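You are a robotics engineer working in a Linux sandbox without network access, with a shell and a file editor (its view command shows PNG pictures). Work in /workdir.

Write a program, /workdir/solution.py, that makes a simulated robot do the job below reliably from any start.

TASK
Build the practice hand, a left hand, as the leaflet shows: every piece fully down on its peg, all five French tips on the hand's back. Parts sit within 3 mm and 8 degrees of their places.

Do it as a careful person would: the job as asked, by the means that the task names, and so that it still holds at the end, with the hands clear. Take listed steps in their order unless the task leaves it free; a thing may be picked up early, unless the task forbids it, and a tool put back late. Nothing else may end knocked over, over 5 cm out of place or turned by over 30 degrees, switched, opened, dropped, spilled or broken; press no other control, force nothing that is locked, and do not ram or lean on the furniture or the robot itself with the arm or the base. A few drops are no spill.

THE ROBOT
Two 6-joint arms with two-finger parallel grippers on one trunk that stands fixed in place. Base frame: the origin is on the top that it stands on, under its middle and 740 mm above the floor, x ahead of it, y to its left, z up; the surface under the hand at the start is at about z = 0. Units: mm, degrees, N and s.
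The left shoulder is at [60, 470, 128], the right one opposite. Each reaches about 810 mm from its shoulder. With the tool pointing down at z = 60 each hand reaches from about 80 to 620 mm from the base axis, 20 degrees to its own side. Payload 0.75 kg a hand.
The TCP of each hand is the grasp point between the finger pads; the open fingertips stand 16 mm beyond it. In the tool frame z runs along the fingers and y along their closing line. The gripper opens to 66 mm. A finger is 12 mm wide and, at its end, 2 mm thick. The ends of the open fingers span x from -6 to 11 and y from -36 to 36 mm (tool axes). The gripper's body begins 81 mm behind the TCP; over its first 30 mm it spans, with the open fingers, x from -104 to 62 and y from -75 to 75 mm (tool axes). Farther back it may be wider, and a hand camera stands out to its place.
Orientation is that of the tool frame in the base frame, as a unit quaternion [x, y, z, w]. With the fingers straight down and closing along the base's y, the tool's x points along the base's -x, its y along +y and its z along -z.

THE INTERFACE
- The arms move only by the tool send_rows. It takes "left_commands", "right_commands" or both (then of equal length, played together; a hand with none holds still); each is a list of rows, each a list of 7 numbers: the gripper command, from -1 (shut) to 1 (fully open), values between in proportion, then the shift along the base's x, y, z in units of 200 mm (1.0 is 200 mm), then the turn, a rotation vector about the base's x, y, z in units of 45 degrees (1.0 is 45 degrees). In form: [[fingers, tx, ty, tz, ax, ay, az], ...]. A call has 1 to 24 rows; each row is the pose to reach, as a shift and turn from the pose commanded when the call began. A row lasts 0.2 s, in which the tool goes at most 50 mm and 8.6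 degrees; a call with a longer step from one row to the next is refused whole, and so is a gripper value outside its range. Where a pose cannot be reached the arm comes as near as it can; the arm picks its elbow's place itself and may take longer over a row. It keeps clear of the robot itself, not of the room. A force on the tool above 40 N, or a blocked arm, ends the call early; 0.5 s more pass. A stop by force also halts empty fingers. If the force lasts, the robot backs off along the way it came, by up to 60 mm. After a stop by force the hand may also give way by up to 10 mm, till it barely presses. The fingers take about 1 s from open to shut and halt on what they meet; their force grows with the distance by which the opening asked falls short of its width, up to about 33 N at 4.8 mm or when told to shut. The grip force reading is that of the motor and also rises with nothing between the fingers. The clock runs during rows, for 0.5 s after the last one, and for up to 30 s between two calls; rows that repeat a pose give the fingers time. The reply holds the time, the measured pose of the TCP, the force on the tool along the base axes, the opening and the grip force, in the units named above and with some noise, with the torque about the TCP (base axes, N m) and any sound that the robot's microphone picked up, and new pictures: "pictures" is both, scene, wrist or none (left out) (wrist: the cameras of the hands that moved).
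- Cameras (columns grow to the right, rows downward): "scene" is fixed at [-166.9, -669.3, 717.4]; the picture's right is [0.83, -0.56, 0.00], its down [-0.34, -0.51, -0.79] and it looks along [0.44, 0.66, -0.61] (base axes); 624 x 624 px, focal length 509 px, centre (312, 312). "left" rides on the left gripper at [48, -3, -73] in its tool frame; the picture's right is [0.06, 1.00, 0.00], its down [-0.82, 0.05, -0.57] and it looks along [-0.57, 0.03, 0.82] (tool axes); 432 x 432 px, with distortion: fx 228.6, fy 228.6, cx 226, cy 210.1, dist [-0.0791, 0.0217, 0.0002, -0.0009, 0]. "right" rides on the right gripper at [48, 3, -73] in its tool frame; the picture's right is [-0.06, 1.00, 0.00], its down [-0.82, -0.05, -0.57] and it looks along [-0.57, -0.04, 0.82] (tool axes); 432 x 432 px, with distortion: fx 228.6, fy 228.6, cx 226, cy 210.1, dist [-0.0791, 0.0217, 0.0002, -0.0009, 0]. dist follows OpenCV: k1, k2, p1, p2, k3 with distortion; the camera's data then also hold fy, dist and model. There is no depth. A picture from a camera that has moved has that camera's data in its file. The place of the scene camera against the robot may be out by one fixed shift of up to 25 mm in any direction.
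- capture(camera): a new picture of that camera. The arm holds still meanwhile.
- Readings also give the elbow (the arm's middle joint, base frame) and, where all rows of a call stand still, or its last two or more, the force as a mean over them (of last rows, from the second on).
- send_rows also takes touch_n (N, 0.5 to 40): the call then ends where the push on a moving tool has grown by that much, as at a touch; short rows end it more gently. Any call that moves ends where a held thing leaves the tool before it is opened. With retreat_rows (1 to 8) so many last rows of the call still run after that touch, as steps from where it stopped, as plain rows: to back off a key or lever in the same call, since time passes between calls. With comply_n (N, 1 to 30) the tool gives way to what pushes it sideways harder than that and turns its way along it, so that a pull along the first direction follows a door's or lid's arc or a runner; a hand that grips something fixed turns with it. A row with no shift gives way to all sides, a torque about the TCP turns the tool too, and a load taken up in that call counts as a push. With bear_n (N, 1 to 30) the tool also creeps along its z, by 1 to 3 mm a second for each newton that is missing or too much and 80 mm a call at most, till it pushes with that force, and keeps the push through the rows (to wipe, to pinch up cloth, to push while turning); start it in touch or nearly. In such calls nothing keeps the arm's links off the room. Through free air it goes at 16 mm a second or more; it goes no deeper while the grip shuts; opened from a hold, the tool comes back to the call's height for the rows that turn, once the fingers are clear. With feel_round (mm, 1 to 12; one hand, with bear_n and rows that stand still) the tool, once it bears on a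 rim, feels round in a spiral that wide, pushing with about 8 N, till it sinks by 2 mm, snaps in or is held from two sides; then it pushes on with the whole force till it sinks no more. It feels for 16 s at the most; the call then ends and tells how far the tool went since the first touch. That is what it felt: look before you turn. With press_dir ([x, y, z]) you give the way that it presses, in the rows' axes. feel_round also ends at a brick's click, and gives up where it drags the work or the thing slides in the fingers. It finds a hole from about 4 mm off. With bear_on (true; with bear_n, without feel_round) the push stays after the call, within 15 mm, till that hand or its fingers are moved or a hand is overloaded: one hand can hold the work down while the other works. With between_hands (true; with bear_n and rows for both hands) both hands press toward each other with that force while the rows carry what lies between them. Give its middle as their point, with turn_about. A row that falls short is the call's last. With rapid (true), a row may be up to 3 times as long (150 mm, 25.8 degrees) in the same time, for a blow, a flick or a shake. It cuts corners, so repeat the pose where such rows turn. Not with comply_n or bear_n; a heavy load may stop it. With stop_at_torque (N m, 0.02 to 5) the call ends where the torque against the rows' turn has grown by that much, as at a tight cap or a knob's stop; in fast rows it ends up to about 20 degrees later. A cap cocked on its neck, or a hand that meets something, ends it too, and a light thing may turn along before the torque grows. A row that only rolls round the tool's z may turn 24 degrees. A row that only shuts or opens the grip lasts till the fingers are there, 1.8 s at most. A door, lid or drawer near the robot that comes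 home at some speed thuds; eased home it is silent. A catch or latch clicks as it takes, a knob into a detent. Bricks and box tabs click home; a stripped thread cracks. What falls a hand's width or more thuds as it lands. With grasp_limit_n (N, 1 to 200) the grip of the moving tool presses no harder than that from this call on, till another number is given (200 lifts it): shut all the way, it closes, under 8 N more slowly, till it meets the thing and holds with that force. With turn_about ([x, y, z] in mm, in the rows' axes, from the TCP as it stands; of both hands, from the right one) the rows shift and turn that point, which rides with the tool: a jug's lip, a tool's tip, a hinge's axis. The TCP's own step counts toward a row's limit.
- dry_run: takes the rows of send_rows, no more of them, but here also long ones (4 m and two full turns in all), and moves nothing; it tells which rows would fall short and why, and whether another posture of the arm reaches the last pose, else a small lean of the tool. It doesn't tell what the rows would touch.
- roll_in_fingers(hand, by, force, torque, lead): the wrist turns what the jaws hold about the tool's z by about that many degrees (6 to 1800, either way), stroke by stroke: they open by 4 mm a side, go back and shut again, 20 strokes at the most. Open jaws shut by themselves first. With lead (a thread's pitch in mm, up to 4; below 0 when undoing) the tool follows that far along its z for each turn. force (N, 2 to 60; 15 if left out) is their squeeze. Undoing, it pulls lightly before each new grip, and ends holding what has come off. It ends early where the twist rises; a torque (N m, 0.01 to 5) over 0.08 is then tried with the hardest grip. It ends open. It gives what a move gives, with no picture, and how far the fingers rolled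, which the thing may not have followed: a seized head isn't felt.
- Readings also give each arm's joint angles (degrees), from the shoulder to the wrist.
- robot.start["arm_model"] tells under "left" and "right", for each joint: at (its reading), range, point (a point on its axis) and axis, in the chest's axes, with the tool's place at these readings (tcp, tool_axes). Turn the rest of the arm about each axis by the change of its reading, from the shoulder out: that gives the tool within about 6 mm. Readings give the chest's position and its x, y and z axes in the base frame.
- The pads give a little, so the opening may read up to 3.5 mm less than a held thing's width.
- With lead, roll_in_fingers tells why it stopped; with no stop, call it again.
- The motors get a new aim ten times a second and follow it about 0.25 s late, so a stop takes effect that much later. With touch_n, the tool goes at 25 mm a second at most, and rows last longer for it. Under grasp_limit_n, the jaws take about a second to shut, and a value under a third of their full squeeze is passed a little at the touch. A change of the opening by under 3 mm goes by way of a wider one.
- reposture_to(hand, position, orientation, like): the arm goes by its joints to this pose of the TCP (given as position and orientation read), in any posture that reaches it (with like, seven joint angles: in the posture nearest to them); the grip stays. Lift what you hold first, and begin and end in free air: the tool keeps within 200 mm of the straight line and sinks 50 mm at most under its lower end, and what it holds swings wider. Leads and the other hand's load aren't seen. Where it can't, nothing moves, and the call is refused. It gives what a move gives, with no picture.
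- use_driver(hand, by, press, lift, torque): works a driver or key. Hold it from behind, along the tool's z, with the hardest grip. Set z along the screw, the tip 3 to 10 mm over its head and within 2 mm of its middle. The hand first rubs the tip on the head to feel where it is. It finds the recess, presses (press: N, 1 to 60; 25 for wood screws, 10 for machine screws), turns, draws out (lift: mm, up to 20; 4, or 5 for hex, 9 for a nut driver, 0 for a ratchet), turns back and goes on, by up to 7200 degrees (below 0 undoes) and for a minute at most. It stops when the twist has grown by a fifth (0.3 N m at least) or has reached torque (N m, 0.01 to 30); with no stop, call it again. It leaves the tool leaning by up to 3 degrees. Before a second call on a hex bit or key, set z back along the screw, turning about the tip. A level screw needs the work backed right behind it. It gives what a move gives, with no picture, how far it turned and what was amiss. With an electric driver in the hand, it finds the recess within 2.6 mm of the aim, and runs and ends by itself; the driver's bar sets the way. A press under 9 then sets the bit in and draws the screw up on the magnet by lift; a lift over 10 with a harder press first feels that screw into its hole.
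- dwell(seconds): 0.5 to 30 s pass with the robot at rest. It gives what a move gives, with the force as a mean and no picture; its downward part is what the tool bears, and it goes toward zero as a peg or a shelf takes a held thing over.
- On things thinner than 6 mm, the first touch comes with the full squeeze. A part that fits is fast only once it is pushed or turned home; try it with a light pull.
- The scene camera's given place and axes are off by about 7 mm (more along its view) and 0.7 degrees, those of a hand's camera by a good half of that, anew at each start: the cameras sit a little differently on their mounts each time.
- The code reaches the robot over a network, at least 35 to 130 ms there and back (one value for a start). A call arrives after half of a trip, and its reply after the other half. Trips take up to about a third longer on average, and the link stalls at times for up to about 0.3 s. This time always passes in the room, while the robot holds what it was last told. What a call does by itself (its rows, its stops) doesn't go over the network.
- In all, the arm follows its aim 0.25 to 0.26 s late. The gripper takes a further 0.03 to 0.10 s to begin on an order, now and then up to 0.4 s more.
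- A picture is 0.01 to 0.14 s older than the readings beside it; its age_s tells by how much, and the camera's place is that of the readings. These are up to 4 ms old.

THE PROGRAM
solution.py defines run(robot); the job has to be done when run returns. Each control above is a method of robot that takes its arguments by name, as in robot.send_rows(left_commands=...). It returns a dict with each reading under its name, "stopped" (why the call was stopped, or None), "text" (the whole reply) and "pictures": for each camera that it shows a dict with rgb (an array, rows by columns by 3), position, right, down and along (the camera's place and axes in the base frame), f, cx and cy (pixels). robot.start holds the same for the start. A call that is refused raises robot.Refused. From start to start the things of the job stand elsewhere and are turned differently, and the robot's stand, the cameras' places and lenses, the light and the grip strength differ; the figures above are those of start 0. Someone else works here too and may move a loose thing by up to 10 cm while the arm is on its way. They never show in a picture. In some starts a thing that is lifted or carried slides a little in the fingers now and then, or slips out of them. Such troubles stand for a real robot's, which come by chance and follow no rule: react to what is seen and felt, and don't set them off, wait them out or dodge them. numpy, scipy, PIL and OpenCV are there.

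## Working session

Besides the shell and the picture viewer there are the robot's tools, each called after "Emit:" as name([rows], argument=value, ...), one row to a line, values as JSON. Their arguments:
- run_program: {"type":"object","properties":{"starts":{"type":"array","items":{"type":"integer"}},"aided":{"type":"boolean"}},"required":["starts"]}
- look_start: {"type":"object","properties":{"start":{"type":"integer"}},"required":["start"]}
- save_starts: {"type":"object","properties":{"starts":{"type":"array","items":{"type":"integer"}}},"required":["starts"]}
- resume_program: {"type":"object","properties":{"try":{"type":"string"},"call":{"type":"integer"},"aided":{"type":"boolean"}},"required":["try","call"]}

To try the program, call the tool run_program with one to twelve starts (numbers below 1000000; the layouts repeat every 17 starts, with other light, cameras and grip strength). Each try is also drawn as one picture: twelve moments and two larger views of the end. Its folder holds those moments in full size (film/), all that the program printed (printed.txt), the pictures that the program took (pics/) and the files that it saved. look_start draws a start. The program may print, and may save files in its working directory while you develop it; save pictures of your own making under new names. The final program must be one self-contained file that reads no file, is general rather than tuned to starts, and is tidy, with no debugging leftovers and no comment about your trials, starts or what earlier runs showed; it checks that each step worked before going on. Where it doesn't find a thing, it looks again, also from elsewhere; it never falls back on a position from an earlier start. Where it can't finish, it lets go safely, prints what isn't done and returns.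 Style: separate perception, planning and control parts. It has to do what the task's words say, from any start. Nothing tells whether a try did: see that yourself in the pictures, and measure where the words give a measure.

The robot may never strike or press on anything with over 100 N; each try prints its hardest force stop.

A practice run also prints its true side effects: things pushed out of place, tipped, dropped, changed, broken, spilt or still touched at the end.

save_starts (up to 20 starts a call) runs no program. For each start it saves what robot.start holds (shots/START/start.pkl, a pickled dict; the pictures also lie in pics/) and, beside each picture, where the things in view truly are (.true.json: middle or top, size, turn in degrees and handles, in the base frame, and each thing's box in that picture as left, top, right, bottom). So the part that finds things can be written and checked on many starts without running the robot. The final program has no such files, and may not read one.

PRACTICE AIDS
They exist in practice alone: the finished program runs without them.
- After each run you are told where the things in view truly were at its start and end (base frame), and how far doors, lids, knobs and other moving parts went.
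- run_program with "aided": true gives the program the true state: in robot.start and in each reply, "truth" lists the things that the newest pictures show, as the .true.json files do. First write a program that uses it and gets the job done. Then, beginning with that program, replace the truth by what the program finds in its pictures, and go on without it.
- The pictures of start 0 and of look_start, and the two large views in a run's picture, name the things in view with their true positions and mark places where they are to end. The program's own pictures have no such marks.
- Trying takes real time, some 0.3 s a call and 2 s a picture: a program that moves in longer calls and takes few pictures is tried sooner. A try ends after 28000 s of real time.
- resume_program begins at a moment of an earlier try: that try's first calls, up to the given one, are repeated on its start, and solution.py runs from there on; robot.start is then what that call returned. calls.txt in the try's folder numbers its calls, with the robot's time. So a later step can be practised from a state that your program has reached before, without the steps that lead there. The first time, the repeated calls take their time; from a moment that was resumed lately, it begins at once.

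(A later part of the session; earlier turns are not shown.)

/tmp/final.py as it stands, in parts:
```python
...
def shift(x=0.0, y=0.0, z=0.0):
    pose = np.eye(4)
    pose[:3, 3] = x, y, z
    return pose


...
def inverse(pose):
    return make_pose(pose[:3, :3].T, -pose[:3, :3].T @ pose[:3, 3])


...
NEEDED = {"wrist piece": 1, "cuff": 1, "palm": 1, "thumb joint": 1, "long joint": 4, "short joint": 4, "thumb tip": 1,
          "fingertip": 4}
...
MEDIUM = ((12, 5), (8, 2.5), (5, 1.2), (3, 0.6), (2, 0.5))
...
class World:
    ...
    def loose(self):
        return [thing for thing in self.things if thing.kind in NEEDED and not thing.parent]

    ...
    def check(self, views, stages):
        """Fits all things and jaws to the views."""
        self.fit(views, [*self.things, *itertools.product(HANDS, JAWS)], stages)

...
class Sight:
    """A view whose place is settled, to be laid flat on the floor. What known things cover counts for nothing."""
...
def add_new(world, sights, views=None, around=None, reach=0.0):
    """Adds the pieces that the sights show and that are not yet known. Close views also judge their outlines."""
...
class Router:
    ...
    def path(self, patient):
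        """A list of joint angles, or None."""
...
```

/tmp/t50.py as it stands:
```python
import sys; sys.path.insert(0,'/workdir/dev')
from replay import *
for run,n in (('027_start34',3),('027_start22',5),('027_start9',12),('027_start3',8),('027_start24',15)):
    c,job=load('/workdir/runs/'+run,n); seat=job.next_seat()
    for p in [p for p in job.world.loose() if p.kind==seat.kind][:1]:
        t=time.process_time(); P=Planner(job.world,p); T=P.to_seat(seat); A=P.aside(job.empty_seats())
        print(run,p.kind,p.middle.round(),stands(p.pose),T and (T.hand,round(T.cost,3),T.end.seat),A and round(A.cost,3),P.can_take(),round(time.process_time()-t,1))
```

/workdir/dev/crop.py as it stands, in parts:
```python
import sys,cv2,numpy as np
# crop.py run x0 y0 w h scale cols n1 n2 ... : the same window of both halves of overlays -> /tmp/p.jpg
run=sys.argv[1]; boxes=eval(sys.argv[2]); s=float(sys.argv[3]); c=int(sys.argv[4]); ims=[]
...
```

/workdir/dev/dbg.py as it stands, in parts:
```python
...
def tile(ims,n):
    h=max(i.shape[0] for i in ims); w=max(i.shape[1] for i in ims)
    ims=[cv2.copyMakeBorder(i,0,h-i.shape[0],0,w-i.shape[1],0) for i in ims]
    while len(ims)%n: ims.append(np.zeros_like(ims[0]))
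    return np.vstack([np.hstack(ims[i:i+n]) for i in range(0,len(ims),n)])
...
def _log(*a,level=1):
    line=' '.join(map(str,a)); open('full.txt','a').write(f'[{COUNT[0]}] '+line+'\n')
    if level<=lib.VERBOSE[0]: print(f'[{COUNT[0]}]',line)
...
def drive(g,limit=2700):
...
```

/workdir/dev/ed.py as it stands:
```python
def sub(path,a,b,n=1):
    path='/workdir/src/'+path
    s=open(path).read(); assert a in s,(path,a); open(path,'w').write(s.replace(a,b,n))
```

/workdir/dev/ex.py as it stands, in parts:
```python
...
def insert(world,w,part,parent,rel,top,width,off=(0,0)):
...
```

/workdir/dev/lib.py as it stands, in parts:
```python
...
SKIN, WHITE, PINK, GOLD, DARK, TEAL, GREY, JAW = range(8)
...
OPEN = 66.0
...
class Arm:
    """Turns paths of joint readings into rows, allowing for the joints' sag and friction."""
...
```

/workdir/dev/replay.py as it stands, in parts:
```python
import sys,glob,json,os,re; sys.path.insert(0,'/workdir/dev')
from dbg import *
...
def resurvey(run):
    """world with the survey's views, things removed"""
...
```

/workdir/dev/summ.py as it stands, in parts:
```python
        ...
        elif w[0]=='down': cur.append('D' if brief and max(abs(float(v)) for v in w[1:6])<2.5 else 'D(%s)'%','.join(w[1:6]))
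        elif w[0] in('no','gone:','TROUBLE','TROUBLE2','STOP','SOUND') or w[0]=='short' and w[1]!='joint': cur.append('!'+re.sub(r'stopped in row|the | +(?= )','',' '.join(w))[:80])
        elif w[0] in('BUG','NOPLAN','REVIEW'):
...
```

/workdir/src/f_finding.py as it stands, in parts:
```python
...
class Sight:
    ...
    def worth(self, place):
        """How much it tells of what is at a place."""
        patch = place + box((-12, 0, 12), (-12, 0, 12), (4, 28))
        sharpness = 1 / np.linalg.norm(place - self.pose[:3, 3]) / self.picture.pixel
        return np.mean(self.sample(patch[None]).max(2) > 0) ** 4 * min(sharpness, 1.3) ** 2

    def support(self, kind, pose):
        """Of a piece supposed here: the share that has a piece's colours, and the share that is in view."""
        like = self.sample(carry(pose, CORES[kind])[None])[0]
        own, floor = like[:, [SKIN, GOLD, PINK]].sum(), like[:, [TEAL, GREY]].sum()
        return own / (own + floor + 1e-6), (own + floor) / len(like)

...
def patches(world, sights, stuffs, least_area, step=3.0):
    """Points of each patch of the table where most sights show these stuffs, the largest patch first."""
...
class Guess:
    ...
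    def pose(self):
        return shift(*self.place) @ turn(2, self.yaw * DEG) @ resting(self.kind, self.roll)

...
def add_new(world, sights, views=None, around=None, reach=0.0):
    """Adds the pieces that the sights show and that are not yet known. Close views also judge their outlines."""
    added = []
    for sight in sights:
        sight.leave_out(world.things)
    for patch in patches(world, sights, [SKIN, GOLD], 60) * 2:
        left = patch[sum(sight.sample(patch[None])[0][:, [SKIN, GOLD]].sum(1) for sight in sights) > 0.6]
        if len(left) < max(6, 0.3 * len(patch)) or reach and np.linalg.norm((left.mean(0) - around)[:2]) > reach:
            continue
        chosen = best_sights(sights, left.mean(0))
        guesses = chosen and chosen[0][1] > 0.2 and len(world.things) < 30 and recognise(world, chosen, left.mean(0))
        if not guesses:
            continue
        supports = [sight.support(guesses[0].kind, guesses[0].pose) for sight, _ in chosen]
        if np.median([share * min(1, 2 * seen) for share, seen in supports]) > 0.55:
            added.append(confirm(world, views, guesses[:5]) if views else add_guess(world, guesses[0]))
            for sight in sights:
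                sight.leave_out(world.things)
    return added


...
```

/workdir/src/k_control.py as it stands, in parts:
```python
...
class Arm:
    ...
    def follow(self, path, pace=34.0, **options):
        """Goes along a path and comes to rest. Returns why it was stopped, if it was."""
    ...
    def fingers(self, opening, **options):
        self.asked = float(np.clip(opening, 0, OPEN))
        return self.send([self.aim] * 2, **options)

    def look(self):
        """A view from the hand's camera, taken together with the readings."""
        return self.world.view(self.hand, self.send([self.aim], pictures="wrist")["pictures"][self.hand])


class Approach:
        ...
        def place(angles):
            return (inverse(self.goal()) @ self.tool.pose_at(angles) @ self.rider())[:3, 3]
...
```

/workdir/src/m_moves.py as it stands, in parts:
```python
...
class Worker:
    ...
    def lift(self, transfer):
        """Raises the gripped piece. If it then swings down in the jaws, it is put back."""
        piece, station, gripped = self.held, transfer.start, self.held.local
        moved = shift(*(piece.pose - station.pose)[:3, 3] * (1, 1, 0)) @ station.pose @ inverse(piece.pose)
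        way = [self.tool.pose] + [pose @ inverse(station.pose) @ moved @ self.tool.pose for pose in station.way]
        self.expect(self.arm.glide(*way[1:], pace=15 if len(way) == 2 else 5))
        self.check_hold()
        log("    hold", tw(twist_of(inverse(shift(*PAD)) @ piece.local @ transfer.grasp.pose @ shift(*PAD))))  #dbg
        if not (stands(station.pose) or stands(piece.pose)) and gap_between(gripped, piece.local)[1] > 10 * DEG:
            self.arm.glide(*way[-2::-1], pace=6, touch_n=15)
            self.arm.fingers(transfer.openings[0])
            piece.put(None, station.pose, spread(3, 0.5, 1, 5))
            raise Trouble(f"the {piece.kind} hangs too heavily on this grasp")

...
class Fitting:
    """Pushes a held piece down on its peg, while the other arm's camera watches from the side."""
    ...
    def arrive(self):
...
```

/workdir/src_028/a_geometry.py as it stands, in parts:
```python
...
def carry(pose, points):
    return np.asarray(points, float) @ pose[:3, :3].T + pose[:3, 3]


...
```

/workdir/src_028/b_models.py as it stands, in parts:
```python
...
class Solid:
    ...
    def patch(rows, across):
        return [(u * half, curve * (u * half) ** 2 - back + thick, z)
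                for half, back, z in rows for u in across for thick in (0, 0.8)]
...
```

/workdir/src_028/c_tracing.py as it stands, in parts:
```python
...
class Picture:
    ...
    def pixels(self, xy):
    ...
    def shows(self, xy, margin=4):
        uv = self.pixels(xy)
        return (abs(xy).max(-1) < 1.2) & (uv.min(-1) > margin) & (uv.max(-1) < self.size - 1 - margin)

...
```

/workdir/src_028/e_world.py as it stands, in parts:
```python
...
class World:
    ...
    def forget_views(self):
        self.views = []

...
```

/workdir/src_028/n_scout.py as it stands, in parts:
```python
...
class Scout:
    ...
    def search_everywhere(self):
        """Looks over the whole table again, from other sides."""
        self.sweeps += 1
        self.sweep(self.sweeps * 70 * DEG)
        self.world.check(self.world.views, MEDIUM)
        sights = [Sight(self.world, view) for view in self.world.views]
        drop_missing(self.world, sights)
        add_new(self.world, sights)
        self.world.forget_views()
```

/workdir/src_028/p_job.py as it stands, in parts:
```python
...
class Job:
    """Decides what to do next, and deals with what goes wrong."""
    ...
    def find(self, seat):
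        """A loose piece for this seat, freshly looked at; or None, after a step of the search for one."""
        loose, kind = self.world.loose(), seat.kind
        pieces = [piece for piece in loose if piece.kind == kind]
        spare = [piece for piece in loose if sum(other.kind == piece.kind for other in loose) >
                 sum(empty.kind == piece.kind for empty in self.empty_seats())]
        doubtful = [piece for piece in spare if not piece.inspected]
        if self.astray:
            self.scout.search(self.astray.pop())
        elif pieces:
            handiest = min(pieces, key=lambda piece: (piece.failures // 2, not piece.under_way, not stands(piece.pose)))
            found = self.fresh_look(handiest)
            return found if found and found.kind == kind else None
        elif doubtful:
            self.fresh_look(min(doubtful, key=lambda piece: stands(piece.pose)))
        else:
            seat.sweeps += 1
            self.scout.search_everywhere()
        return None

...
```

```bash
cd /workdir; cat > /tmp/e4.py <<'EOF'
import sys; sys.path.insert(0,'/workdir/dev')
from ed import sub
sub('m_moves.py','''        moved = shift(*(piece.pose - station.pose)[:3, 3] * (1, 1, 0)) @ station.pose @ inverse(piece.pose)
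        way = [self.tool.pose] + [pose @ inverse(station.pose) @ moved @ self.tool.pose for pose in station.way]
''','''        aside = shift(*(piece.pose - station.pose)[:2, 3])
        grip = inverse(aside @ station.pose) @ self.tool.pose
        way = [aside @ pose @ grip for pose in (station.pose, *station.way)]
''')
EOF
python /tmp/e4.py; bash dev/mk.sh; python dev/final.py
grep -a -E 'TROUBLE.*(left the tool|slipped out|not seen in the jaws|badly)' runs/02[3478]*/full.txt | sed -e 's/runs.//; s/.full.txt//; s/stopped in row//; s/; the commanded pose is now the measured one//; s/TROUBLE//; s/the //g' | tr -s ' ' | cut -c1-130
cat > dev/t54.py <<'EOF'
from replay import *
import collections
for run in sorted(glob.glob('/workdir/runs/'+sys.argv[1])):
    job,w,found=resurvey(run); w.check(w.views,MEDIUM); t=time.process_time()
    add_new(w,[Sight(w,v) for v in w.views]); c=collections.Counter(p.kind for p in w.loose())
    print(run[-12:],len(w.views),len(found),len(w.loose()),{k:c[k]-n for k,n in NEEDED.items() if c[k]!=n},round(time.process_time()-t))
EOF
cd dev; export OMP_NUM_THREADS=1; (python t54.py '027*' > /tmp/a.txt 2>&1 &  python t54.py '028*' > /tmp/b.txt 2>&1; wait); cat /tmp/a.txt /tmp/b.txt; python /tmp/t50.py
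```

```text
unused ['run']
undefined []
2633 lines; 0 over 120
023_start0:[27] right arm was stopped: 10 (right hand): held thing left tool [ 502. -399. 185.]
023_start13:[29] palm sits badly in jaws [378. -14. 165.]
023_start13:[210] fingertip sits badly in jaws [378. -67. 251.]
023_start15:[5] left arm was stopped: 10 (left hand): held thing left tool [224. 9. 127.]
023_start8:[172] thumb tip sits badly in jaws [197. -79. 53.]
024_start34:[34] right arm was stopped: 10 (right hand): held thing left tool [ 261. -157. 223.]
024_start34:[40] right arm was stopped: 9 (right hand): held thing left tool [ 244. -236. 127.]
027_start19:[94] long joint sits badly in jaws [383. 12. 218.]
027_start22:[225] fingertip sits badly in jaws [267. -50. 272.]
027_start24:[125] short joint sits badly in jaws [277. -10. 258.]
027_start6:[5] right arm was stopped: 8 (right hand): held thing left tool [327. -26. 114.]
028_start102:[35] right arm was stopped: 22 (right hand): held thing left tool [ 37. -111. 94.]
028_start103:[143] short joint sits badly in jaws [190. -5. 44.]
028_start110:[88] long joint sits badly in jaws [376. 14. 220.]
028_start118:[84] long joint sits badly in jaws [371. -45. 219.]
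/027_start18 23 17 17 {} 12
/027_start19 23 17 17 {} 11
/027_start22 23 17 17 {} 11
/027_start24 23 17 17 {} 12
/027_start29 23 17 17 {} 14
s/027_start3 23 17 17 {'short joint': -1, 'fingertip': 1} 13
/027_start31 23 17 17 {} 13
/027_start32 23 17 17 {} 11
/027_start34 23 17 17 {} 11
/027_start51 23 17 17 {} 12
s/027_start6 23 17 17 {} 12
s/027_start9 23 17 16 {'short joint': -1} 11
028_start102 23 17 17 {'long joint': -1, 'short joint': 1} 12
028_start103 23 16 17 {'short joint': -1, 'fingertip': 1} 12
028_start106 23 17 17 {} 11
028_start107 23 17 17 {} 11
028_start109 23 17 17 {} 13
028_start110 23 17 17 {} 12
028_start111 23 17 17 {} 14
028_start112 23 16 17 {} 11
028_start113 23 17 17 {} 10
028_start114 23 17 17 {} 13
028_start115 23 17 17 {} 11
028_start118 23 17 17 {} 9
027_start34 palm [ 438. -289.   13.] False ('right', np.float64(1.84), False) 1.695 True 2.4
027_start9 palm [ 163. -278.   52.] True None None False 0.2
027_start3 long joint [119. 189.  27.] True ('left', np.float64(1.419), True) 0.359 True 0.3
027_start24 short joint [ 259. -229.   19.] True ('right', np.float64(0.349), True) 0.232 True 0.2
```

```bash
cd /workdir; cat > /tmp/t53.py <<'EOF'
import sys; sys.path.insert(0,'/workdir/dev')
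from replay import *
for run in ('027_start9',):
    job,w,found=resurvey('/workdir/runs/'+run); w.check(w.views,MEDIUM)
    sights=[Sight(w,v) for v in w.views]
    rec=lib.recognise; L=[]
    def spy(w,s,place):
        g=rec(w,s,place); L.append((place,[(x.kind,x.roll,x.place.round().tolist(),round(x.score),[np.round(si.support(x.kind,x.pose),2).tolist() for si,_ in s]) for x in g[:2]]))
        return g
    lib.recognise=spy; add_new(w,sights)
    for k,m,st in found:
        if min(np.linalg.norm(p.middle-m) for p in w.loose())>15:
            print(k,m.round(),st)
            for pl,g in L:
                if np.linalg.norm(pl-m)<90: print(pl.round(),g)
EOF
OMP_NUM_THREADS=1 python /tmp/t53.py | cut -c1-400
```

```text
short joint [117. 368.  13.] True
[118. 367.   6.] [('short joint', None, [116.0, 368.0, 0.0], 71, [[0.550000011920929, 1.0]])]
[118. 367.   6.] [('short joint', None, [116.0, 368.0, 0.0], 71, [[0.550000011920929, 1.0]])]
```

```bash
cd /workdir; cat > /tmp/t55.py <<'EOF'
import sys; sys.path.insert(0,'/workdir/dev')
from replay import *
job,w,found=resurvey('/workdir/runs/027_start9'); w.check(w.views,MEDIUM)
sights=[Sight(w,v) for v in w.views]; P=np.array([116,368,12.]); ims=[]
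for s in sights:
    q=carry(inverse(s.pose),P); xy=q[:2]/q[2]
    if q[2]>0 and s.picture.shows(xy):
        u,v=s.picture.pixels(xy); im=cv2.getRectSubPix(s.picture.image,(90,90),(float(u),float(v)))[...,::-1]
        im=cv2.resize(im,None,fx=3,fy=3); cv2.putText(im,'%.2f %.2f %.2f'%(s.worth(P*(1,1,0)),*s.support('short joint',shift(116,368,0))),(3,20),0,.6,(0,0,255),2); ims.append(im)
cv2.imwrite('/tmp/p.jpg',tile(ims,6))
EOF
OMP_NUM_THREADS=1 python /tmp/t55.py
```

```text
(no output)
```

View /tmp/p.jpg

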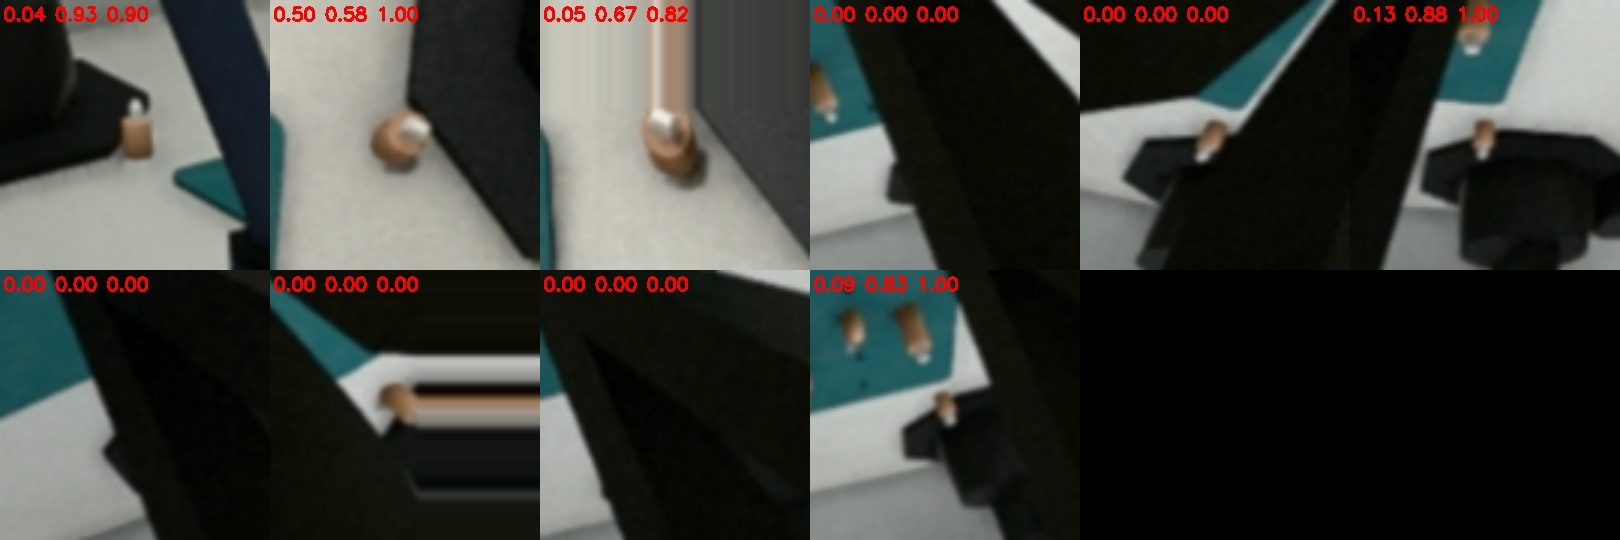

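```bash
cd /workdir; cat > /tmp/e5.py <<'EOF'
import sys; sys.path.insert(0,'/workdir/dev')
from ed import sub
sub('f_finding.py',"for share, seen in supports]) > 0.55:","for share, seen in supports]) > 0.45:")
sub('n_scout.py','''"""Looks over the whole table again, from other sides."""''','''"""Looks over the whole table again, from other sides. Returns places that call for a closer look."""''')
sub('n_scout.py','''        add_new(self.world, sights)
        self.world.forget_views()
''','''        add_new(self.world, sights)
        self.world.forget_views()
        return [patch.mean(0) for patch in patches(self.world, sights, [SKIN, GOLD], 60)[:3]]
''')
sub('p_job.py',"            self.scout.search_everywhere()","            self.astray += self.scout.search_everywhere()")
EOF
python /tmp/e5.py; bash dev/mk.sh; cat >> dev/dbg.py <<'EOF'

def inject(kinds,count,chance=1.0,until=None):
    """practice only: lets go of upright pieces on the way to their seat"""
    left=[count]; rng=np.random.default_rng(int(re.findall(r'\d+',os.getcwd())[-1])); arrive=Fitting.arrive; follow=Arm.follow; armed=[False]
    def arrive2(self):
        armed[0]=left[0]>0 and self.piece.kind in kinds and rng.random()<chance
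        try: arrive(self)
        finally: armed[0]=False
    def follow2(self,path,pace=34.,**o):
        if armed[0] and self.asked==0 and len(path)>4:
            armed[0]=False; left[0]-=1; k=int(rng.integers(1,len(path)-1)); follow(self,path[:k],pace,**o)
            _log('    LETGO',self.tool.pose[:3,3].round(),level=3)
            self.asked=min(OPEN,self.opening+14); follow(self,path[k:k+2],pace,**o); self.fingers(self.asked); self.fingers(0)
            return 'the held thing left the tool (test)'
        return follow(self,path,pace,**o)
    Fitting.arrive=arrive2; Arm.follow=follow2
    if until:
        nxt=Job.next_seat
        Job.next_seat=lambda self: None if any(s.name==until and s.piece for s in self.seats) else nxt(self)
EOF
cat > solution.py <<'EOF'
import sys; sys.path.insert(0,'/workdir/dev')
from dbg import *
inject(('palm',),2,until='palm')
drive(globals(),1300)
EOF
cd dev; export OMP_NUM_THREADS=1; (python t54.py '027*' > /tmp/a.txt 2>&1 &  python t54.py '028*' > /tmp/b.txt 2>&1; wait); cat /tmp/a.txt /tmp/b.txt | grep -v '17 17 {}'
```

```text
s/027_start3 23 17 17 {'short joint': -1, 'fingertip': 1} 13
028_start102 23 17 17 {'long joint': -1, 'short joint': 1} 12
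028_start103 23 16 17 {'short joint': -1, 'fingertip': 1} 13
028_start112 23 16 17 {} 12
```

Emit:
run_program(starts=[102,119,136,153,120,123], aided=true)

```text
start 102: the program ran to its end; ended at 1218 s after 597 calls; force stops 0; side effects: none; picture: runs/029_start102/film.png
truly, at the start (base frame, mm): wrist piece middle [278.0, -154.0, 37.0], turned 104.0 degrees; gold cuff middle [110.0, -168.0, 12.0], turned 102.0 degrees; palm piece middle [438.0, -290.0, 14.0], turned -91.0 degrees; long finger joint middle [133.0, 217.0, 30.0], turned -114.0 degrees; short finger joint middle [103.0, 144.0, 22.0], turned -138.0 degrees; fingertip middle [129.0, 0.0, 22.0], turned -22.0 degrees; long finger joint middle [277.0, 123.0, 30.0], turned 0.0 degrees; short finger joint middle [77.0, 274.0, 22.0], turned -171.0 degrees; fingertip middle [136.0, -73.0, 22.0], turned -47.0 degrees; long finger joint middle [204.0, 371.0, 24.0], turned -155.0 degrees; short finger joint middle [64.0, 118.0, 22.0], turned 24.0 degrees; fingertip middle [251.0, 392.0, 16.0], turned 44.0 degrees; long finger joint middle [298.0, 344.0, 9.0], turned -1.0 degrees; short finger joint middle [36.0, 170.0, 16.0], turned -162.0 degrees; fingertip middle [188.0, -46.0, 22.0], turned 23.0 degrees; thumb joint middle [176.0, 21.0, 26.0], turned -127.0 degrees
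truly, at the end (base frame, mm): wrist piece middle [275.0, -10.0, 55.0], turned 90.0 degrees; gold cuff middle [278.0, -10.0, 30.0], turned 89.0 degrees; palm piece middle [275.0, -20.0, 118.0], turned -90.0 degrees; long finger joint middle [133.0, 217.0, 30.0], turned -114.0 degrees; short finger joint middle [103.0, 144.0, 22.0], turned -138.0 degrees; fingertip middle [129.0, 0.0, 22.0], turned -22.0 degrees; long finger joint middle [277.0, 123.0, 30.0], turned 0.0 degrees; short finger joint middle [77.0, 274.0, 22.0], turned -171.0 degrees; fingertip middle [253.0, -231.0, 22.0], turned 41.0 degrees; long finger joint middle [204.0, 371.0, 24.0], turned -155.0 degrees; short finger joint middle [64.0, 118.0, 22.0], turned 24.0 degrees; fingertip middle [251.0, 392.0, 16.0], turned 44.0 degrees; long finger joint middle [298.0, 344.0, 9.0], turned -1.0 degrees; short finger joint middle [36.0, 170.0, 16.0], turned -162.0 degrees; fingertip middle [294.0, -154.0, 14.0], turned 109.0 degrees; thumb joint middle [165.0, 80.0, 26.0], turned -161.0 degrees
palm: the right arm was stopped: the held thing left the tool (test)
palm: the left arm was stopped: the held thing left the tool (test)
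Not done: the thumb joint is not on; the little finger's long joint is not on; the ring finger's long joint is not on; the middle finger's long joint is not on; the index finger's long joint is not on; the little finger's short joint is not on; the ring finger's short joint is not on; the middle finger's short joint is not on; the index finger's short joint is not on; the thumb tip is not on; the little fingertip is not on; the ring fingertip is not on; the middle fingertip is not on; the index fingertip is not on
cpu 129

start 119: the program ran to its end; ended at 1102 s after 566 calls; force stops 0; side effects: none; picture: runs/029_start119/film.png
truly, at the start (base frame, mm): wrist piece middle [278.0, -154.0, 37.0], turned 104.0 degrees; gold cuff middle [110.0, -168.0, 12.0], turned 102.0 degrees; palm piece middle [438.0, -290.0, 14.0], turned -91.0 degrees; long finger joint middle [133.0, 217.0, 30.0], turned -114.0 degrees; short finger joint middle [103.0, 144.0, 22.0], turned -138.0 degrees; fingertip middle [129.0, 0.0, 22.0], turned -22.0 degrees; long finger joint middle [277.0, 123.0, 30.0], turned 0.0 degrees; short finger joint middle [77.0, 274.0, 22.0], turned -171.0 degrees; fingertip middle [136.0, -73.0, 22.0], turned -47.0 degrees; long finger joint middle [204.0, 371.0, 24.0], turned -155.0 degrees; short finger joint middle [64.0, 118.0, 22.0], turned 24.0 degrees; fingertip middle [251.0, 392.0, 16.0], turned 44.0 degrees; long finger joint middle [298.0, 344.0, 9.0], turned -1.0 degrees; short finger joint middle [36.0, 170.0, 16.0], turned -162.0 degrees; fingertip middle [188.0, -46.0, 22.0], turned 23.0 degrees; thumb joint middle [176.0, 21.0, 26.0], turned -127.0 degrees
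truly, at the end (base frame, mm): wrist piece middle [275.0, -10.0, 55.0], turned 90.0 degrees; gold cuff middle [275.0, -9.0, 30.0], turned 90.0 degrees; palm piece middle [275.0, -20.0, 118.0], turned -90.0 degrees; long finger joint middle [133.0, 217.0, 30.0], turned -114.0 degrees; short finger joint middle [103.0, 144.0, 22.0], turned -138.0 degrees; fingertip middle [129.0, 0.0, 22.0], turned -22.0 degrees; long finger joint middle [277.0, 123.0, 30.0], turned 0.0 degrees; short finger joint middle [77.0, 274.0, 22.0], turned -171.0 degrees; fingertip middle [255.0, -232.0, 22.0], turned -119.0 degrees; long finger joint middle [204.0, 371.0, 24.0], turned -155.0 degrees; short finger joint middle [64.0, 118.0, 22.0], turned 24.0 degrees; fingertip middle [251.0, 392.0, 16.0], turned 44.0 degrees; long finger joint middle [298.0, 344.0, 9.0], turned -1.0 degrees; short finger joint middle [36.0, 170.0, 16.0], turned -162.0 degrees; fingertip middle [107.0, -23.0, 14.0], turned -121.0 degrees; thumb joint middle [176.0, 21.0, 26.0], turned -127.0 degrees
palm: the right arm was stopped: stopped in row 11 (right hand): the held thing left the tool; the commanded pose is now the measured one
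palm: the palm is no longer there
palm: the right arm was stopped: the held thing left the tool (test)
palm: the left arm was stopped: the held thing left the tool (test)
palm: the palm is no longer there
Not done: the thumb joint is not on; the little finger's long joint is not on; the ring finger's long joint is not on; the middle finger's long joint is not on; the index finger's long joint is not on; the little finger's short joint is not on; the ring finger's short joint is not on; the middle finger's short joint is not on; the index finger's short joint is not on; the thumb tip is not on; the little fingertip is not on; the ring fingertip is not on; the middle fingertip is not on; the index fingertip is not on
cpu 112

start 136: the program ran to its end; ended at 748 s after 351 calls; force stops 0; side effects: none; picture: runs/029_start136/film.png
truly, at the start (base frame, mm): wrist piece middle [278.0, -154.0, 37.0], turned 104.0 degrees; gold cuff middle [110.0, -168.0, 12.0], turned 102.0 degrees; palm piece middle [438.0, -290.0, 14.0], turned -91.0 degrees; long finger joint middle [133.0, 217.0, 30.0], turned -114.0 degrees; short finger joint middle [103.0, 144.0, 22.0], turned -138.0 degrees; fingertip middle [129.0, 0.0, 22.0], turned -22.0 degrees; long finger joint middle [277.0, 123.0, 30.0], turned 0.0 degrees; short finger joint middle [77.0, 274.0, 22.0], turned -171.0 degrees; fingertip middle [136.0, -73.0, 22.0], turned -47.0 degrees; long finger joint middle [204.0, 371.0, 24.0], turned -155.0 degrees; short finger joint middle [64.0, 118.0, 22.0], turned 24.0 degrees; fingertip middle [251.0, 392.0, 16.0], turned 44.0 degrees; long finger joint middle [298.0, 344.0, 9.0], turned -1.0 degrees; short finger joint middle [36.0, 170.0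, 16.0], turned -162.0 degrees; fingertip middle [188.0, -46.0, 22.0], turned 23.0 degrees; thumb joint middle [176.0, 21.0, 26.0], turned -127.0 degrees
truly, at the end (base frame, mm): wrist piece middle [275.0, -10.0, 55.0], turned 90.0 degrees; gold cuff middle [275.0, -10.0, 30.0], turned 89.0 degrees; palm piece middle [321.0, -121.0, 20.0], turned -29.0 degrees; long finger joint middle [133.0, 217.0, 30.0], turned -114.0 degrees; short finger joint middle [103.0, 144.0, 22.0], turned -138.0 degrees; fingertip middle [129.0, 0.0, 22.0], turned -22.0 degrees; long finger joint middle [277.0, 123.0, 30.0], turned 0.0 degrees; short finger joint middle [77.0, 274.0, 22.0], turned -171.0 degrees; fingertip middle [136.0, -73.0, 22.0], turned -47.0 degrees; long finger joint middle [204.0, 371.0, 24.0], turned -155.0 degrees; short finger joint middle [64.0, 118.0, 22.0], turned 24.0 degrees; fingertip middle [251.0, 392.0, 16.0], turned 44.0 degrees; long finger joint middle [298.0, 344.0, 9.0], turned -1.0 degrees; short finger joint middle [36.0, 170.0, 16.0], turned -162.0 degrees; fingertip middle [188.0, -46.0, 22.0], turned 23.0 degrees; thumb joint middle [176.0, 21.0, 26.0], turned -127.0 degrees
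palm: the right arm was stopped: the held thing left the tool (test)
Not done: the palm is not on; the thumb joint is not on; the little finger's long joint is not on; the ring finger's long joint is not on; the middle finger's long joint is not on; the index finger's long joint is not on; the little finger's short joint is not on; the ring finger's short joint is not on; the middle finger's short joint is not on; the index finger's short joint is not on; the thumb tip is not on; the little fingertip is not on; the ring fingertip is not on; the middle fingertip is not on; the index fingertip is not on
cpu 99

start 153: the program ran to its end; ended at 1306 s after 612 calls; force stops 0; side effects: none; picture: runs/029_start153/film.png
truly, at the start (base frame, mm): wrist piece middle [278.0, -154.0, 37.0], turned 104.0 degrees; gold cuff middle [110.0, -168.0, 12.0], turned 102.0 degrees; palm piece middle [439.0, -290.0, 14.0], turned -91.0 degrees; long finger joint middle [133.0, 217.0, 30.0], turned -114.0 degrees; short finger joint middle [103.0, 144.0, 22.0], turned -138.0 degrees; fingertip middle [129.0, 0.0, 22.0], turned -22.0 degrees; long finger joint middle [277.0, 123.0, 30.0], turned 0.0 degrees; short finger joint middle [77.0, 274.0, 22.0], turned -170.0 degrees; fingertip middle [136.0, -73.0, 22.0], turned -47.0 degrees; long finger joint middle [203.0, 371.0, 24.0], turned -155.0 degrees; short finger joint middle [64.0, 118.0, 22.0], turned 24.0 degrees; fingertip middle [251.0, 392.0, 16.0], turned 44.0 degrees; long finger joint middle [298.0, 344.0, 9.0], turned -1.0 degrees; fingertip middle [188.0, -46.0, 22.0], turned 24.0 degrees; thumb joint middle [176.0, 21.0, 26.0], turned -127.0 degrees; thumb tip middle [131.0, -286.0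, 24.0], turned 97.0 degrees
truly, at the end (base frame, mm): wrist piece middle [275.0, -10.0, 55.0], turned 90.0 degrees; gold cuff middle [275.0, -8.0, 30.0], turned 90.0 degrees; palm piece middle [275.0, -20.0, 118.0], turned -90.0 degrees; long finger joint middle [133.0, 217.0, 30.0], turned -114.0 degrees; short finger joint middle [103.0, 144.0, 22.0], turned -138.0 degrees; fingertip middle [164.0, -205.0, 14.0], turned -111.0 degrees; long finger joint middle [277.0, 123.0, 30.0], turned 0.0 degrees; short finger joint middle [77.0, 274.0, 22.0], turned -170.0 degrees; fingertip middle [111.0, -94.0, 14.0], turned -47.0 degrees; long finger joint middle [203.0, 371.0, 24.0], turned -155.0 degrees; short finger joint middle [64.0, 118.0, 22.0], turned 24.0 degrees; fingertip middle [251.0, 392.0, 16.0], turned 44.0 degrees; long finger joint middle [298.0, 344.0, 9.0], turned -1.0 degrees; fingertip middle [255.0, -228.0, 22.0], turned 40.0 degrees; thumb joint middle [164.0, 155.0, 16.0], turned 113.0 degrees; thumb tip middle [131.0, -286.0, 24.0], turned 97.0 degrees
palm: the right arm was stopped: the held thing left the tool (test)
palm: the left arm was stopped: the held thing left the tool (test)
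Not done: the thumb joint is not on; the little finger's long joint is not on; the ring finger's long joint is not on; the middle finger's long joint is not on; the index finger's long joint is not on; the little finger's short joint is not on; the ring finger's short joint is not on; the middle finger's short joint is not on; the index finger's short joint is not on; the thumb tip is not on; the little fingertip is not on; the ring fingertip is not on; the middle fingertip is not on; the index fingertip is not on
cpu 145

start 120: the program ran to its end; ended at 807 s after 396 calls; force stops 1, the hardest at 55 N; side effects: none; picture: runs/029_start120/film.png
truly, at the start (base frame, mm): wrist piece middle [300.0, -127.0, 37.0], turned -87.0 degrees; gold cuff middle [217.0, -206.0, 12.0], turned -101.0 degrees; palm piece middle [325.0, -252.0, 56.0], turned -90.0 degrees; long finger joint middle [415.0, 187.0, 30.0], turned 5.0 degrees; short finger joint middle [315.0, 171.0, 22.0], turned 175.0 degrees; fingertip middle [167.0, 125.0, 22.0], turned 135.0 degrees; long finger joint middle [120.0, 171.0, 30.0], turned 70.0 degrees; short finger joint middle [446.0, 315.0, 16.0], turned -177.0 degrees; fingertip middle [376.0, 127.0, 22.0], turned -96.0 degrees; long finger joint middle [178.0, -54.0, 30.0], turned 151.0 degrees; short finger joint middle [197.0, -96.0, 22.0], turned -128.0 degrees; fingertip middle [187.0, 78.0, 22.0], turned 114.0 degrees; long finger joint middle [113.0, 249.0, 30.0], turned -131.0 degrees; short finger joint middle [451.0, 352.0, 8.0], turned -91.0 degrees; fingertip middle [334.0, 309.0, 22.0], turned -97.0 degrees; thumb joint middle [139.0, -121.0, 26.0], turned -43.0 degrees
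truly, at the end (base frame, mm): wrist piece middle [325.0, 40.0, 55.0], turned -90.0 degrees; gold cuff middle [326.0, 41.0, 30.0], turned -90.0 degrees; palm piece middle [325.0, 30.0, 118.0], turned -91.0 degrees; long finger joint middle [415.0, 187.0, 30.0], turned 5.0 degrees; short finger joint middle [315.0, 171.0, 22.0], turned 175.0 degrees; fingertip middle [167.0, 125.0, 22.0], turned 135.0 degrees; long finger joint middle [120.0, 171.0, 30.0], turned 70.0 degrees; short finger joint middle [446.0, 315.0, 16.0], turned -177.0 degrees; fingertip middle [376.0, 127.0, 22.0], turned -96.0 degrees; long finger joint middle [178.0, -54.0, 30.0], turned 151.0 degrees; short finger joint middle [197.0, -96.0, 22.0], turned -128.0 degrees; fingertip middle [187.0, 78.0, 22.0], turned 114.0 degrees; long finger joint middle [113.0, 249.0, 30.0], turned -131.0 degrees; short finger joint middle [451.0, 352.0, 8.0], turned -91.0 degrees; fingertip middle [334.0, 309.0, 22.0], turned -97.0 degrees; thumb joint middle [139.0, -121.0, 26.0], turned -43.0 degrees
wrist piece: the wrist piece is no longer there
palm: the right arm was stopped: the held thing left the tool (test)
palm: the left arm was stopped: the held thing left the tool (test)
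palm: the right arm finds no way
Not done: the thumb joint is not on; the little finger's long joint is not on; the ring finger's long joint is not on; the middle finger's long joint is not on; the index finger's long joint is not on; the little finger's short joint is not on; the ring finger's short joint is not on; the middle finger's short joint is not on; the index finger's short joint is not on; the thumb tip is not on; the little fingertip is not on; the ring fingertip is not on; the middle fingertip is not on; the index fingertip is not on
cpu 83

start 123: the program ran to its end; ended at 885 s after 452 calls; force stops 0; side effects: none; picture: runs/029_start123/film.png
truly, at the start (base frame, mm): wrist piece middle [262.0, -62.0, 37.0], turned 35.0 degrees; gold cuff middle [163.0, -215.0, 12.0], turned -173.0 degrees; palm piece middle [326.0, -195.0, 56.0], turned 98.0 degrees; long finger joint middle [209.0, 355.0, 24.0], turned -85.0 degrees; short finger joint middle [208.0, 285.0, 22.0], turned -110.0 degrees; fingertip middle [382.0, 104.0, 22.0], turned 49.0 degrees; long finger joint middle [465.0, -119.0, 30.0], turned 41.0 degrees; short finger joint middle [403.0, 270.0, 22.0], turned 172.0 degrees; fingertip middle [279.0, 304.0, 22.0], turned 151.0 degrees; long finger joint middle [189.0, -81.0, 30.0], turned 30.0 degrees; short finger joint middle [204.0, 63.0, 22.0], turned 161.0 degrees; fingertip middle [276.0, -144.0, 22.0], turned 27.0 degrees; long finger joint middle [365.0, 277.0, 30.0], turned 0.0 degrees; short finger joint middle [400.0, 381.0, 16.0], turned 160.0 degrees; fingertip middle [452.0, 215.0, 22.0], turned -68.0 degrees; thumb joint middle [280.0, 57.0, 26.0], turned 74.0 degrees
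truly, at the end (base frame, mm): wrist piece middle [375.0, -10.0, 55.0], turned 90.0 degrees; gold cuff middle [376.0, -9.0, 30.0], turned 90.0 degrees; palm piece middle [375.0, -20.0, 118.0], turned -91.0 degrees; long finger joint middle [209.0, 355.0, 24.0], turned -85.0 degrees; short finger joint middle [208.0, 285.0, 22.0], turned -110.0 degrees; fingertip middle [382.0, 104.0, 22.0], turned 49.0 degrees; long finger joint middle [465.0, -119.0, 30.0], turned 41.0 degrees; short finger joint middle [403.0, 270.0, 22.0], turned 172.0 degrees; fingertip middle [279.0, 304.0, 22.0], turned 151.0 degrees; long finger joint middle [189.0, -81.0, 30.0], turned 30.0 degrees; short finger joint middle [204.0, 63.0, 22.0], turned 161.0 degrees; fingertip middle [268.0, -83.0, 14.0], turned 48.0 degrees; long finger joint middle [365.0, 277.0, 30.0], turned 0.0 degrees; short finger joint middle [400.0, 381.0, 16.0], turned 160.0 degrees; fingertip middle [452.0, 215.0, 22.0], turned -68.0 degrees; thumb joint middle [280.0, 57.0, 26.0], turned 74.0 degrees
palm: the right arm was stopped: the held thing left the tool (test)
palm: the right arm was stopped: the held thing left the tool (test)
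palm: the right arm was stopped: stopped in row 17 (right hand): the held thing left the tool; the commanded pose is now the measured one
Not done: the thumb joint is not on; the little finger's long joint is not on; the ring finger's long joint is not on; the middle finger's long joint is not on; the index finger's long joint is not on; the little finger's short joint is not on; the ring finger's short joint is not on; the middle finger's short joint is not on; the index finger's short joint is not on; the thumb tip is not on; the little fingertip is not on; the ring fingertip is not on; the middle fingertip is not on; the index fingertip is not on
cpu 96
```

```bash
cd /workdir; for s in 102 119 136 153 120 123; do echo == $s; grep -a -E 'MOVE|SHOVE|NOPLAN|LETGO|TROUBLE|STOP|BUG|hold' runs/029_start$s/full.txt | sed -n '5,$p' | sed -e 's/MOVE //; s/palm palm/P/; s/ hold /H/; s/the //g; s/TROUBLE/!/; s/; commanded pose.*//; s/arm was stopped.*//' | tr -s ' ' | awk '/^\[[0-9]+\] H/ {printf " H(%s,%s,%s)", $5,$6,$7; next} /LETGO|!|STOP/ {printf " %s", substr($0,index($0,$2),48); next} {printf "\n%s",$0}' | uniq -c | cut -c5-150; echo; done
```

```text
== 102
  1 
  1 [24] P [ 438. -289. 14.] False right 1.8 False H(-2.8,-1.6,-0.9)
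  1 [30] P [ 239. -261. 21.] False right 1.5 True H(0.8,-0.8,0.1)
  1 [36] P [ 8. -161. 45.] True right 0.6 seat H(0.5,0.2,-0.0) LETGO [122. -48. 230.] ! right 
  1 [42] P [ 130. -180. 24.] False right 2.1 False H(-0.1,-0.2,-0.2)
  1 [48] P [ 239. -262. 21.] False right 1.8 True H(0.5,-0.5,0.1)
  1 [54] P [ 9. -159. 45.] True left 0.3 seat H(-0.3,-1.3,0.5) LETGO [171. -97. 177.] ! left 
  1 [63] NOPLAN palm [221. -38. 32.]
  1 [64] None thumb joint [179. 21. 23.] True right 1.3 True H(0.5,-0.5,0.8)
  1 [70] NOPLAN palm [221. -38. 32.]
  1 [71] None fingertip [138. -75. 19.] True right 0.7 True H(2.5,-0.2,1.2)
  1 [77] NOPLAN palm [221. -38. 32.]
  1 [77] SHOVE palm [221. -38. 32.] left [ 17. -57.] 4.0
  1 [78] P [218. -85. 27.] False right 1.3 False H(-5.3,-2.9,-0.5)
  1 [84] P [150. -97. 21.] False left 2.3 False H(1.1,-1.3,0.5)
  1 [90] P [-32. 261. 15.] False left 1.7 True H(0.4,0.2,0.4)
  1 [96] P [-34. 259. 45.] True left 0.8 seat H(-0.4,-0.8,-0.4)

== 119
  1 
  1 [24] P [ 437. -290. 14.] False right 1.8 False H(-2.9,-1.2,-0.7) STOP stopped in row 11 (right hand): held thing  ! right 
  1 [30] P [ 456. -390. 14.] False right 1.9 False H(-1.8,-1.9,-0.7)
  1 [36] P [ 238. -261. 21.] False right 1.8 True ! palm is no longer there [ 216. -192. 38.]
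  1 [40] P [ 238. -261. 21.] False right 2.0 True H(1.0,-1.8,-0.5)
  1 [46] P [ 238. -261. 52.] True right 0.6 seat H(-1.6,0.3,0.5) LETGO [ 282. -129. 185.] ! right 
  1 [52] P [ 349. -160. 24.] False right 1.6 False H(-5.4,-3.7,0.7)
  1 [58] P [ 239. -261. 21.] False right 2.3 True H(1.0,-1.2,-0.5)
  1 [64] P [ 8. -160. 45.] True left 0.3 seat H(-0.5,0.2,0.1) LETGO [221. -68. 179.] ! left 
  1 [70] NOPLAN palm [ 152. -142. 24.]
  1 [71] None fingertip [138. -76. 19.] True right 0.7 True H(-1.4,-0.4,1.4)
  1 [77] NOPLAN palm [ 152. -142. 24.]
  1 [77] SHOVE palm [ 152. -142. 24.] right [-30. 52.] 4.0
  1 [78] P [ 132. -119. 23.] False right 1.8 False H(-2.8,2.9,-0.4)
  1 [84] P [ 9. -192. 14.] False right 1.9 True ! palm is no longer there [ 67. -154. 37.]
  1 [88] P [ 9. -191. 14.] False right 2.8 True H(0.2,-1.6,0.3)
  1 [94] P [ 8. -191. 45.] True right 0.7 seat H(-0.2,-1.0,0.2)

== 136
  1 
  1 [24] P [ 436. -292. 14.] False right 1.8 False H(-2.9,-0.6,-0.4)
  1 [30] P [ 237. -262. 21.] False right 1.8 True H(0.4,0.2,0.8)
  1 [36] P [ 237. -262. 52.] True right 0.6 seat H(-1.2,0.6,0.3) LETGO [ 280. -133. 185.] ! right 
  1 [42] NOPLAN palm [ 361. -156. 23.]
  1 [42] SHOVE palm [ 361. -156. 23.] right [-38. 47.] 5.5
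  1 [43] NOPLAN palm [ 350. -127. 21.]
  1 [43] SHOVE palm [ 350. -127. 21.] right [-54. -26.] 7.4
  1 [44] NOPLAN palm [ 336. -147. 21.]
  1 [45] NOPLAN palm [ 336. -147. 21.]
  1 [46] NOPLAN palm [ 336. -147. 21.]
  1 [46] SHOVE palm [ 336. -147. 21.] right [-56. 22.] 8.9
  1 [47] NOPLAN palm [ 321. -127. 21.]
  1 [48] NOPLAN palm [ 321. -127. 21.]
  1 [49] NOPLAN palm [ 321. -128. 21.]
  1 [50] NOPLAN palm [ 321. -128. 21.]
  1 [51] NOPLAN palm [ 321. -127. 21.]
  1 [52] NOPLAN palm [ 321. -127. 21.]
  1 [53] NOPLAN palm [ 321. -127. 21.]
  1 [54] NOPLAN palm [ 321. -127. 21.]
  1 [55] NOPLAN palm [ 321. -127. 21.]
  1 [56] NOPLAN palm [ 321. -127. 21.]
  1 [57] NOPLAN palm [ 321. -127. 21.]
  1 [58] NOPLAN palm [ 321. -128. 21.]
  1 [59] NOPLAN palm [ 321. -128. 21.]
  1 [60] NOPLAN palm [ 321. -128. 21.]
  1 [61] NOPLAN palm [ 321. -127. 21.]

== 153
  1 
  1 [24] P [ 437. -292. 14.] False right 1.8 False H(-2.5,0.0,-0.5)
  1 [30] P [ 239. -262. 21.] False right 1.5 True H(0.3,-0.7,0.0)
  1 [36] P [ 10. -162. 45.] True right 0.6 seat H(0.0,-0.4,0.1) LETGO [160. -35. 166.] ! right 
  1 [42] NOPLAN palm [143. 69. 21.]
  1 [44] P [143. 69. 21.] False left 2.2 False H(0.9,0.0,1.0)
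  1 [50] P [-31. 262. 14.] False left 1.4 True H(-0.7,-0.1,0.0)
  1 [56] P [-30. 258. 45.] True left 1.0 seat H(0.3,-0.7,-0.0) LETGO [ 89. 80. 227.] ! left 
  1 [62] NOPLAN palm [125. 9. 21.]
  1 [64] NOPLAN palm [125. 9. 21.]
  1 [65] None fingertip [192. -49. 19.] True right 0.4 True H(1.1,-1.1,1.1)
  1 [71] NOPLAN palm [125. 9. 21.]
  1 [71] SHOVE palm [125. 9. 21.] right [ 46. -39.] 4.8
  1 [72] NOPLAN palm [147. -27. 21.]
  1 [72] SHOVE palm [147. -27. 21.] right [-59. 10.] 3.9
  1 [73] NOPLAN palm [105. -18. 21.]
  1 [73] SHOVE palm [105. -18. 21.] right [58. 14.] 6.9
  1 [75] P [106. 2. 21.] False right 2.7 False H(-0.4,-1.5,-0.1)
  1 [81] P [ 9. -192. 15.] False right 1.8 True H(-0.0,-1.6,0.4)
  1 [87] P [ 8. -190. 45.] True right 0.9 seat H(0.2,-0.2,-0.4)

== 120
  1 
  1 [15] cuff cuff [ 217. -205. 11.] True right 1.6 seat H(-0.1,-0.0,0.0)
  1 [27] P [ 325. -250. 52.] True right 1.2 seat H(2.9,-0.4,-0.2) LETGO [ 353. -176. 138.] ! right 
  1 [33] P [ 293. -195. 21.] False right 2.7 False H(0.2,1.1,0.1)
  1 [39] P [ 254. -190. 21.] False right 2.0 True H(-0.4,-0.6,0.3)
  1 [45] P [ 14. -169. 45.] True left 0.7 seat H(0.6,-0.9,0.9) LETGO [ 41. -154. 105.] ! left 
  1 [51] P [ 24. -133. 14.] False right 2.2 True H(-0.0,0.1,1.2) ! right arm finds no way [ 24. -155. 124.] STOP stopped in row 22 (right hand): f
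  1 [58] P [ 87. -115. 46.] True left 1.8 seat H(0.1,0.3,-0.8)

== 123
  1 
  1 [24] P [ 322. -197. 51.] True right 1.1 seat H(-0.2,0.9,-0.1) STOP stopped in row 10 (right hand): held thing  LETGO [ 352. -149. 148.] ! righ
  1 [30] P [ 330. -170. 51.] True right 1.5 seat H(3.3,-0.7,1.3) LETGO [ 331. -171. 95.] ! right 
  1 [36] NOPLAN palm [ 266. -189. 21.]
  1 [38] P [ 266. -189. 21.] False right 2.2 False H(-0.5,-0.1,-0.7)
  1 [44] P [ 291. -251. 21.] False right 1.9 True H(-0.2,-0.5,0.2) STOP stopped in row 17 (right hand): held thing  ! right 
  1 [51] NOPLAN palm [ 184. -289. 20.]
  1 [54] P [ 184. -289. 20.] False right 2.5 True H(-0.1,-0.2,-0.1)
  1 [60] P [ 81. -156. 45.] True left 0.5 seat H(-0.5,-0.6,0.3)
```

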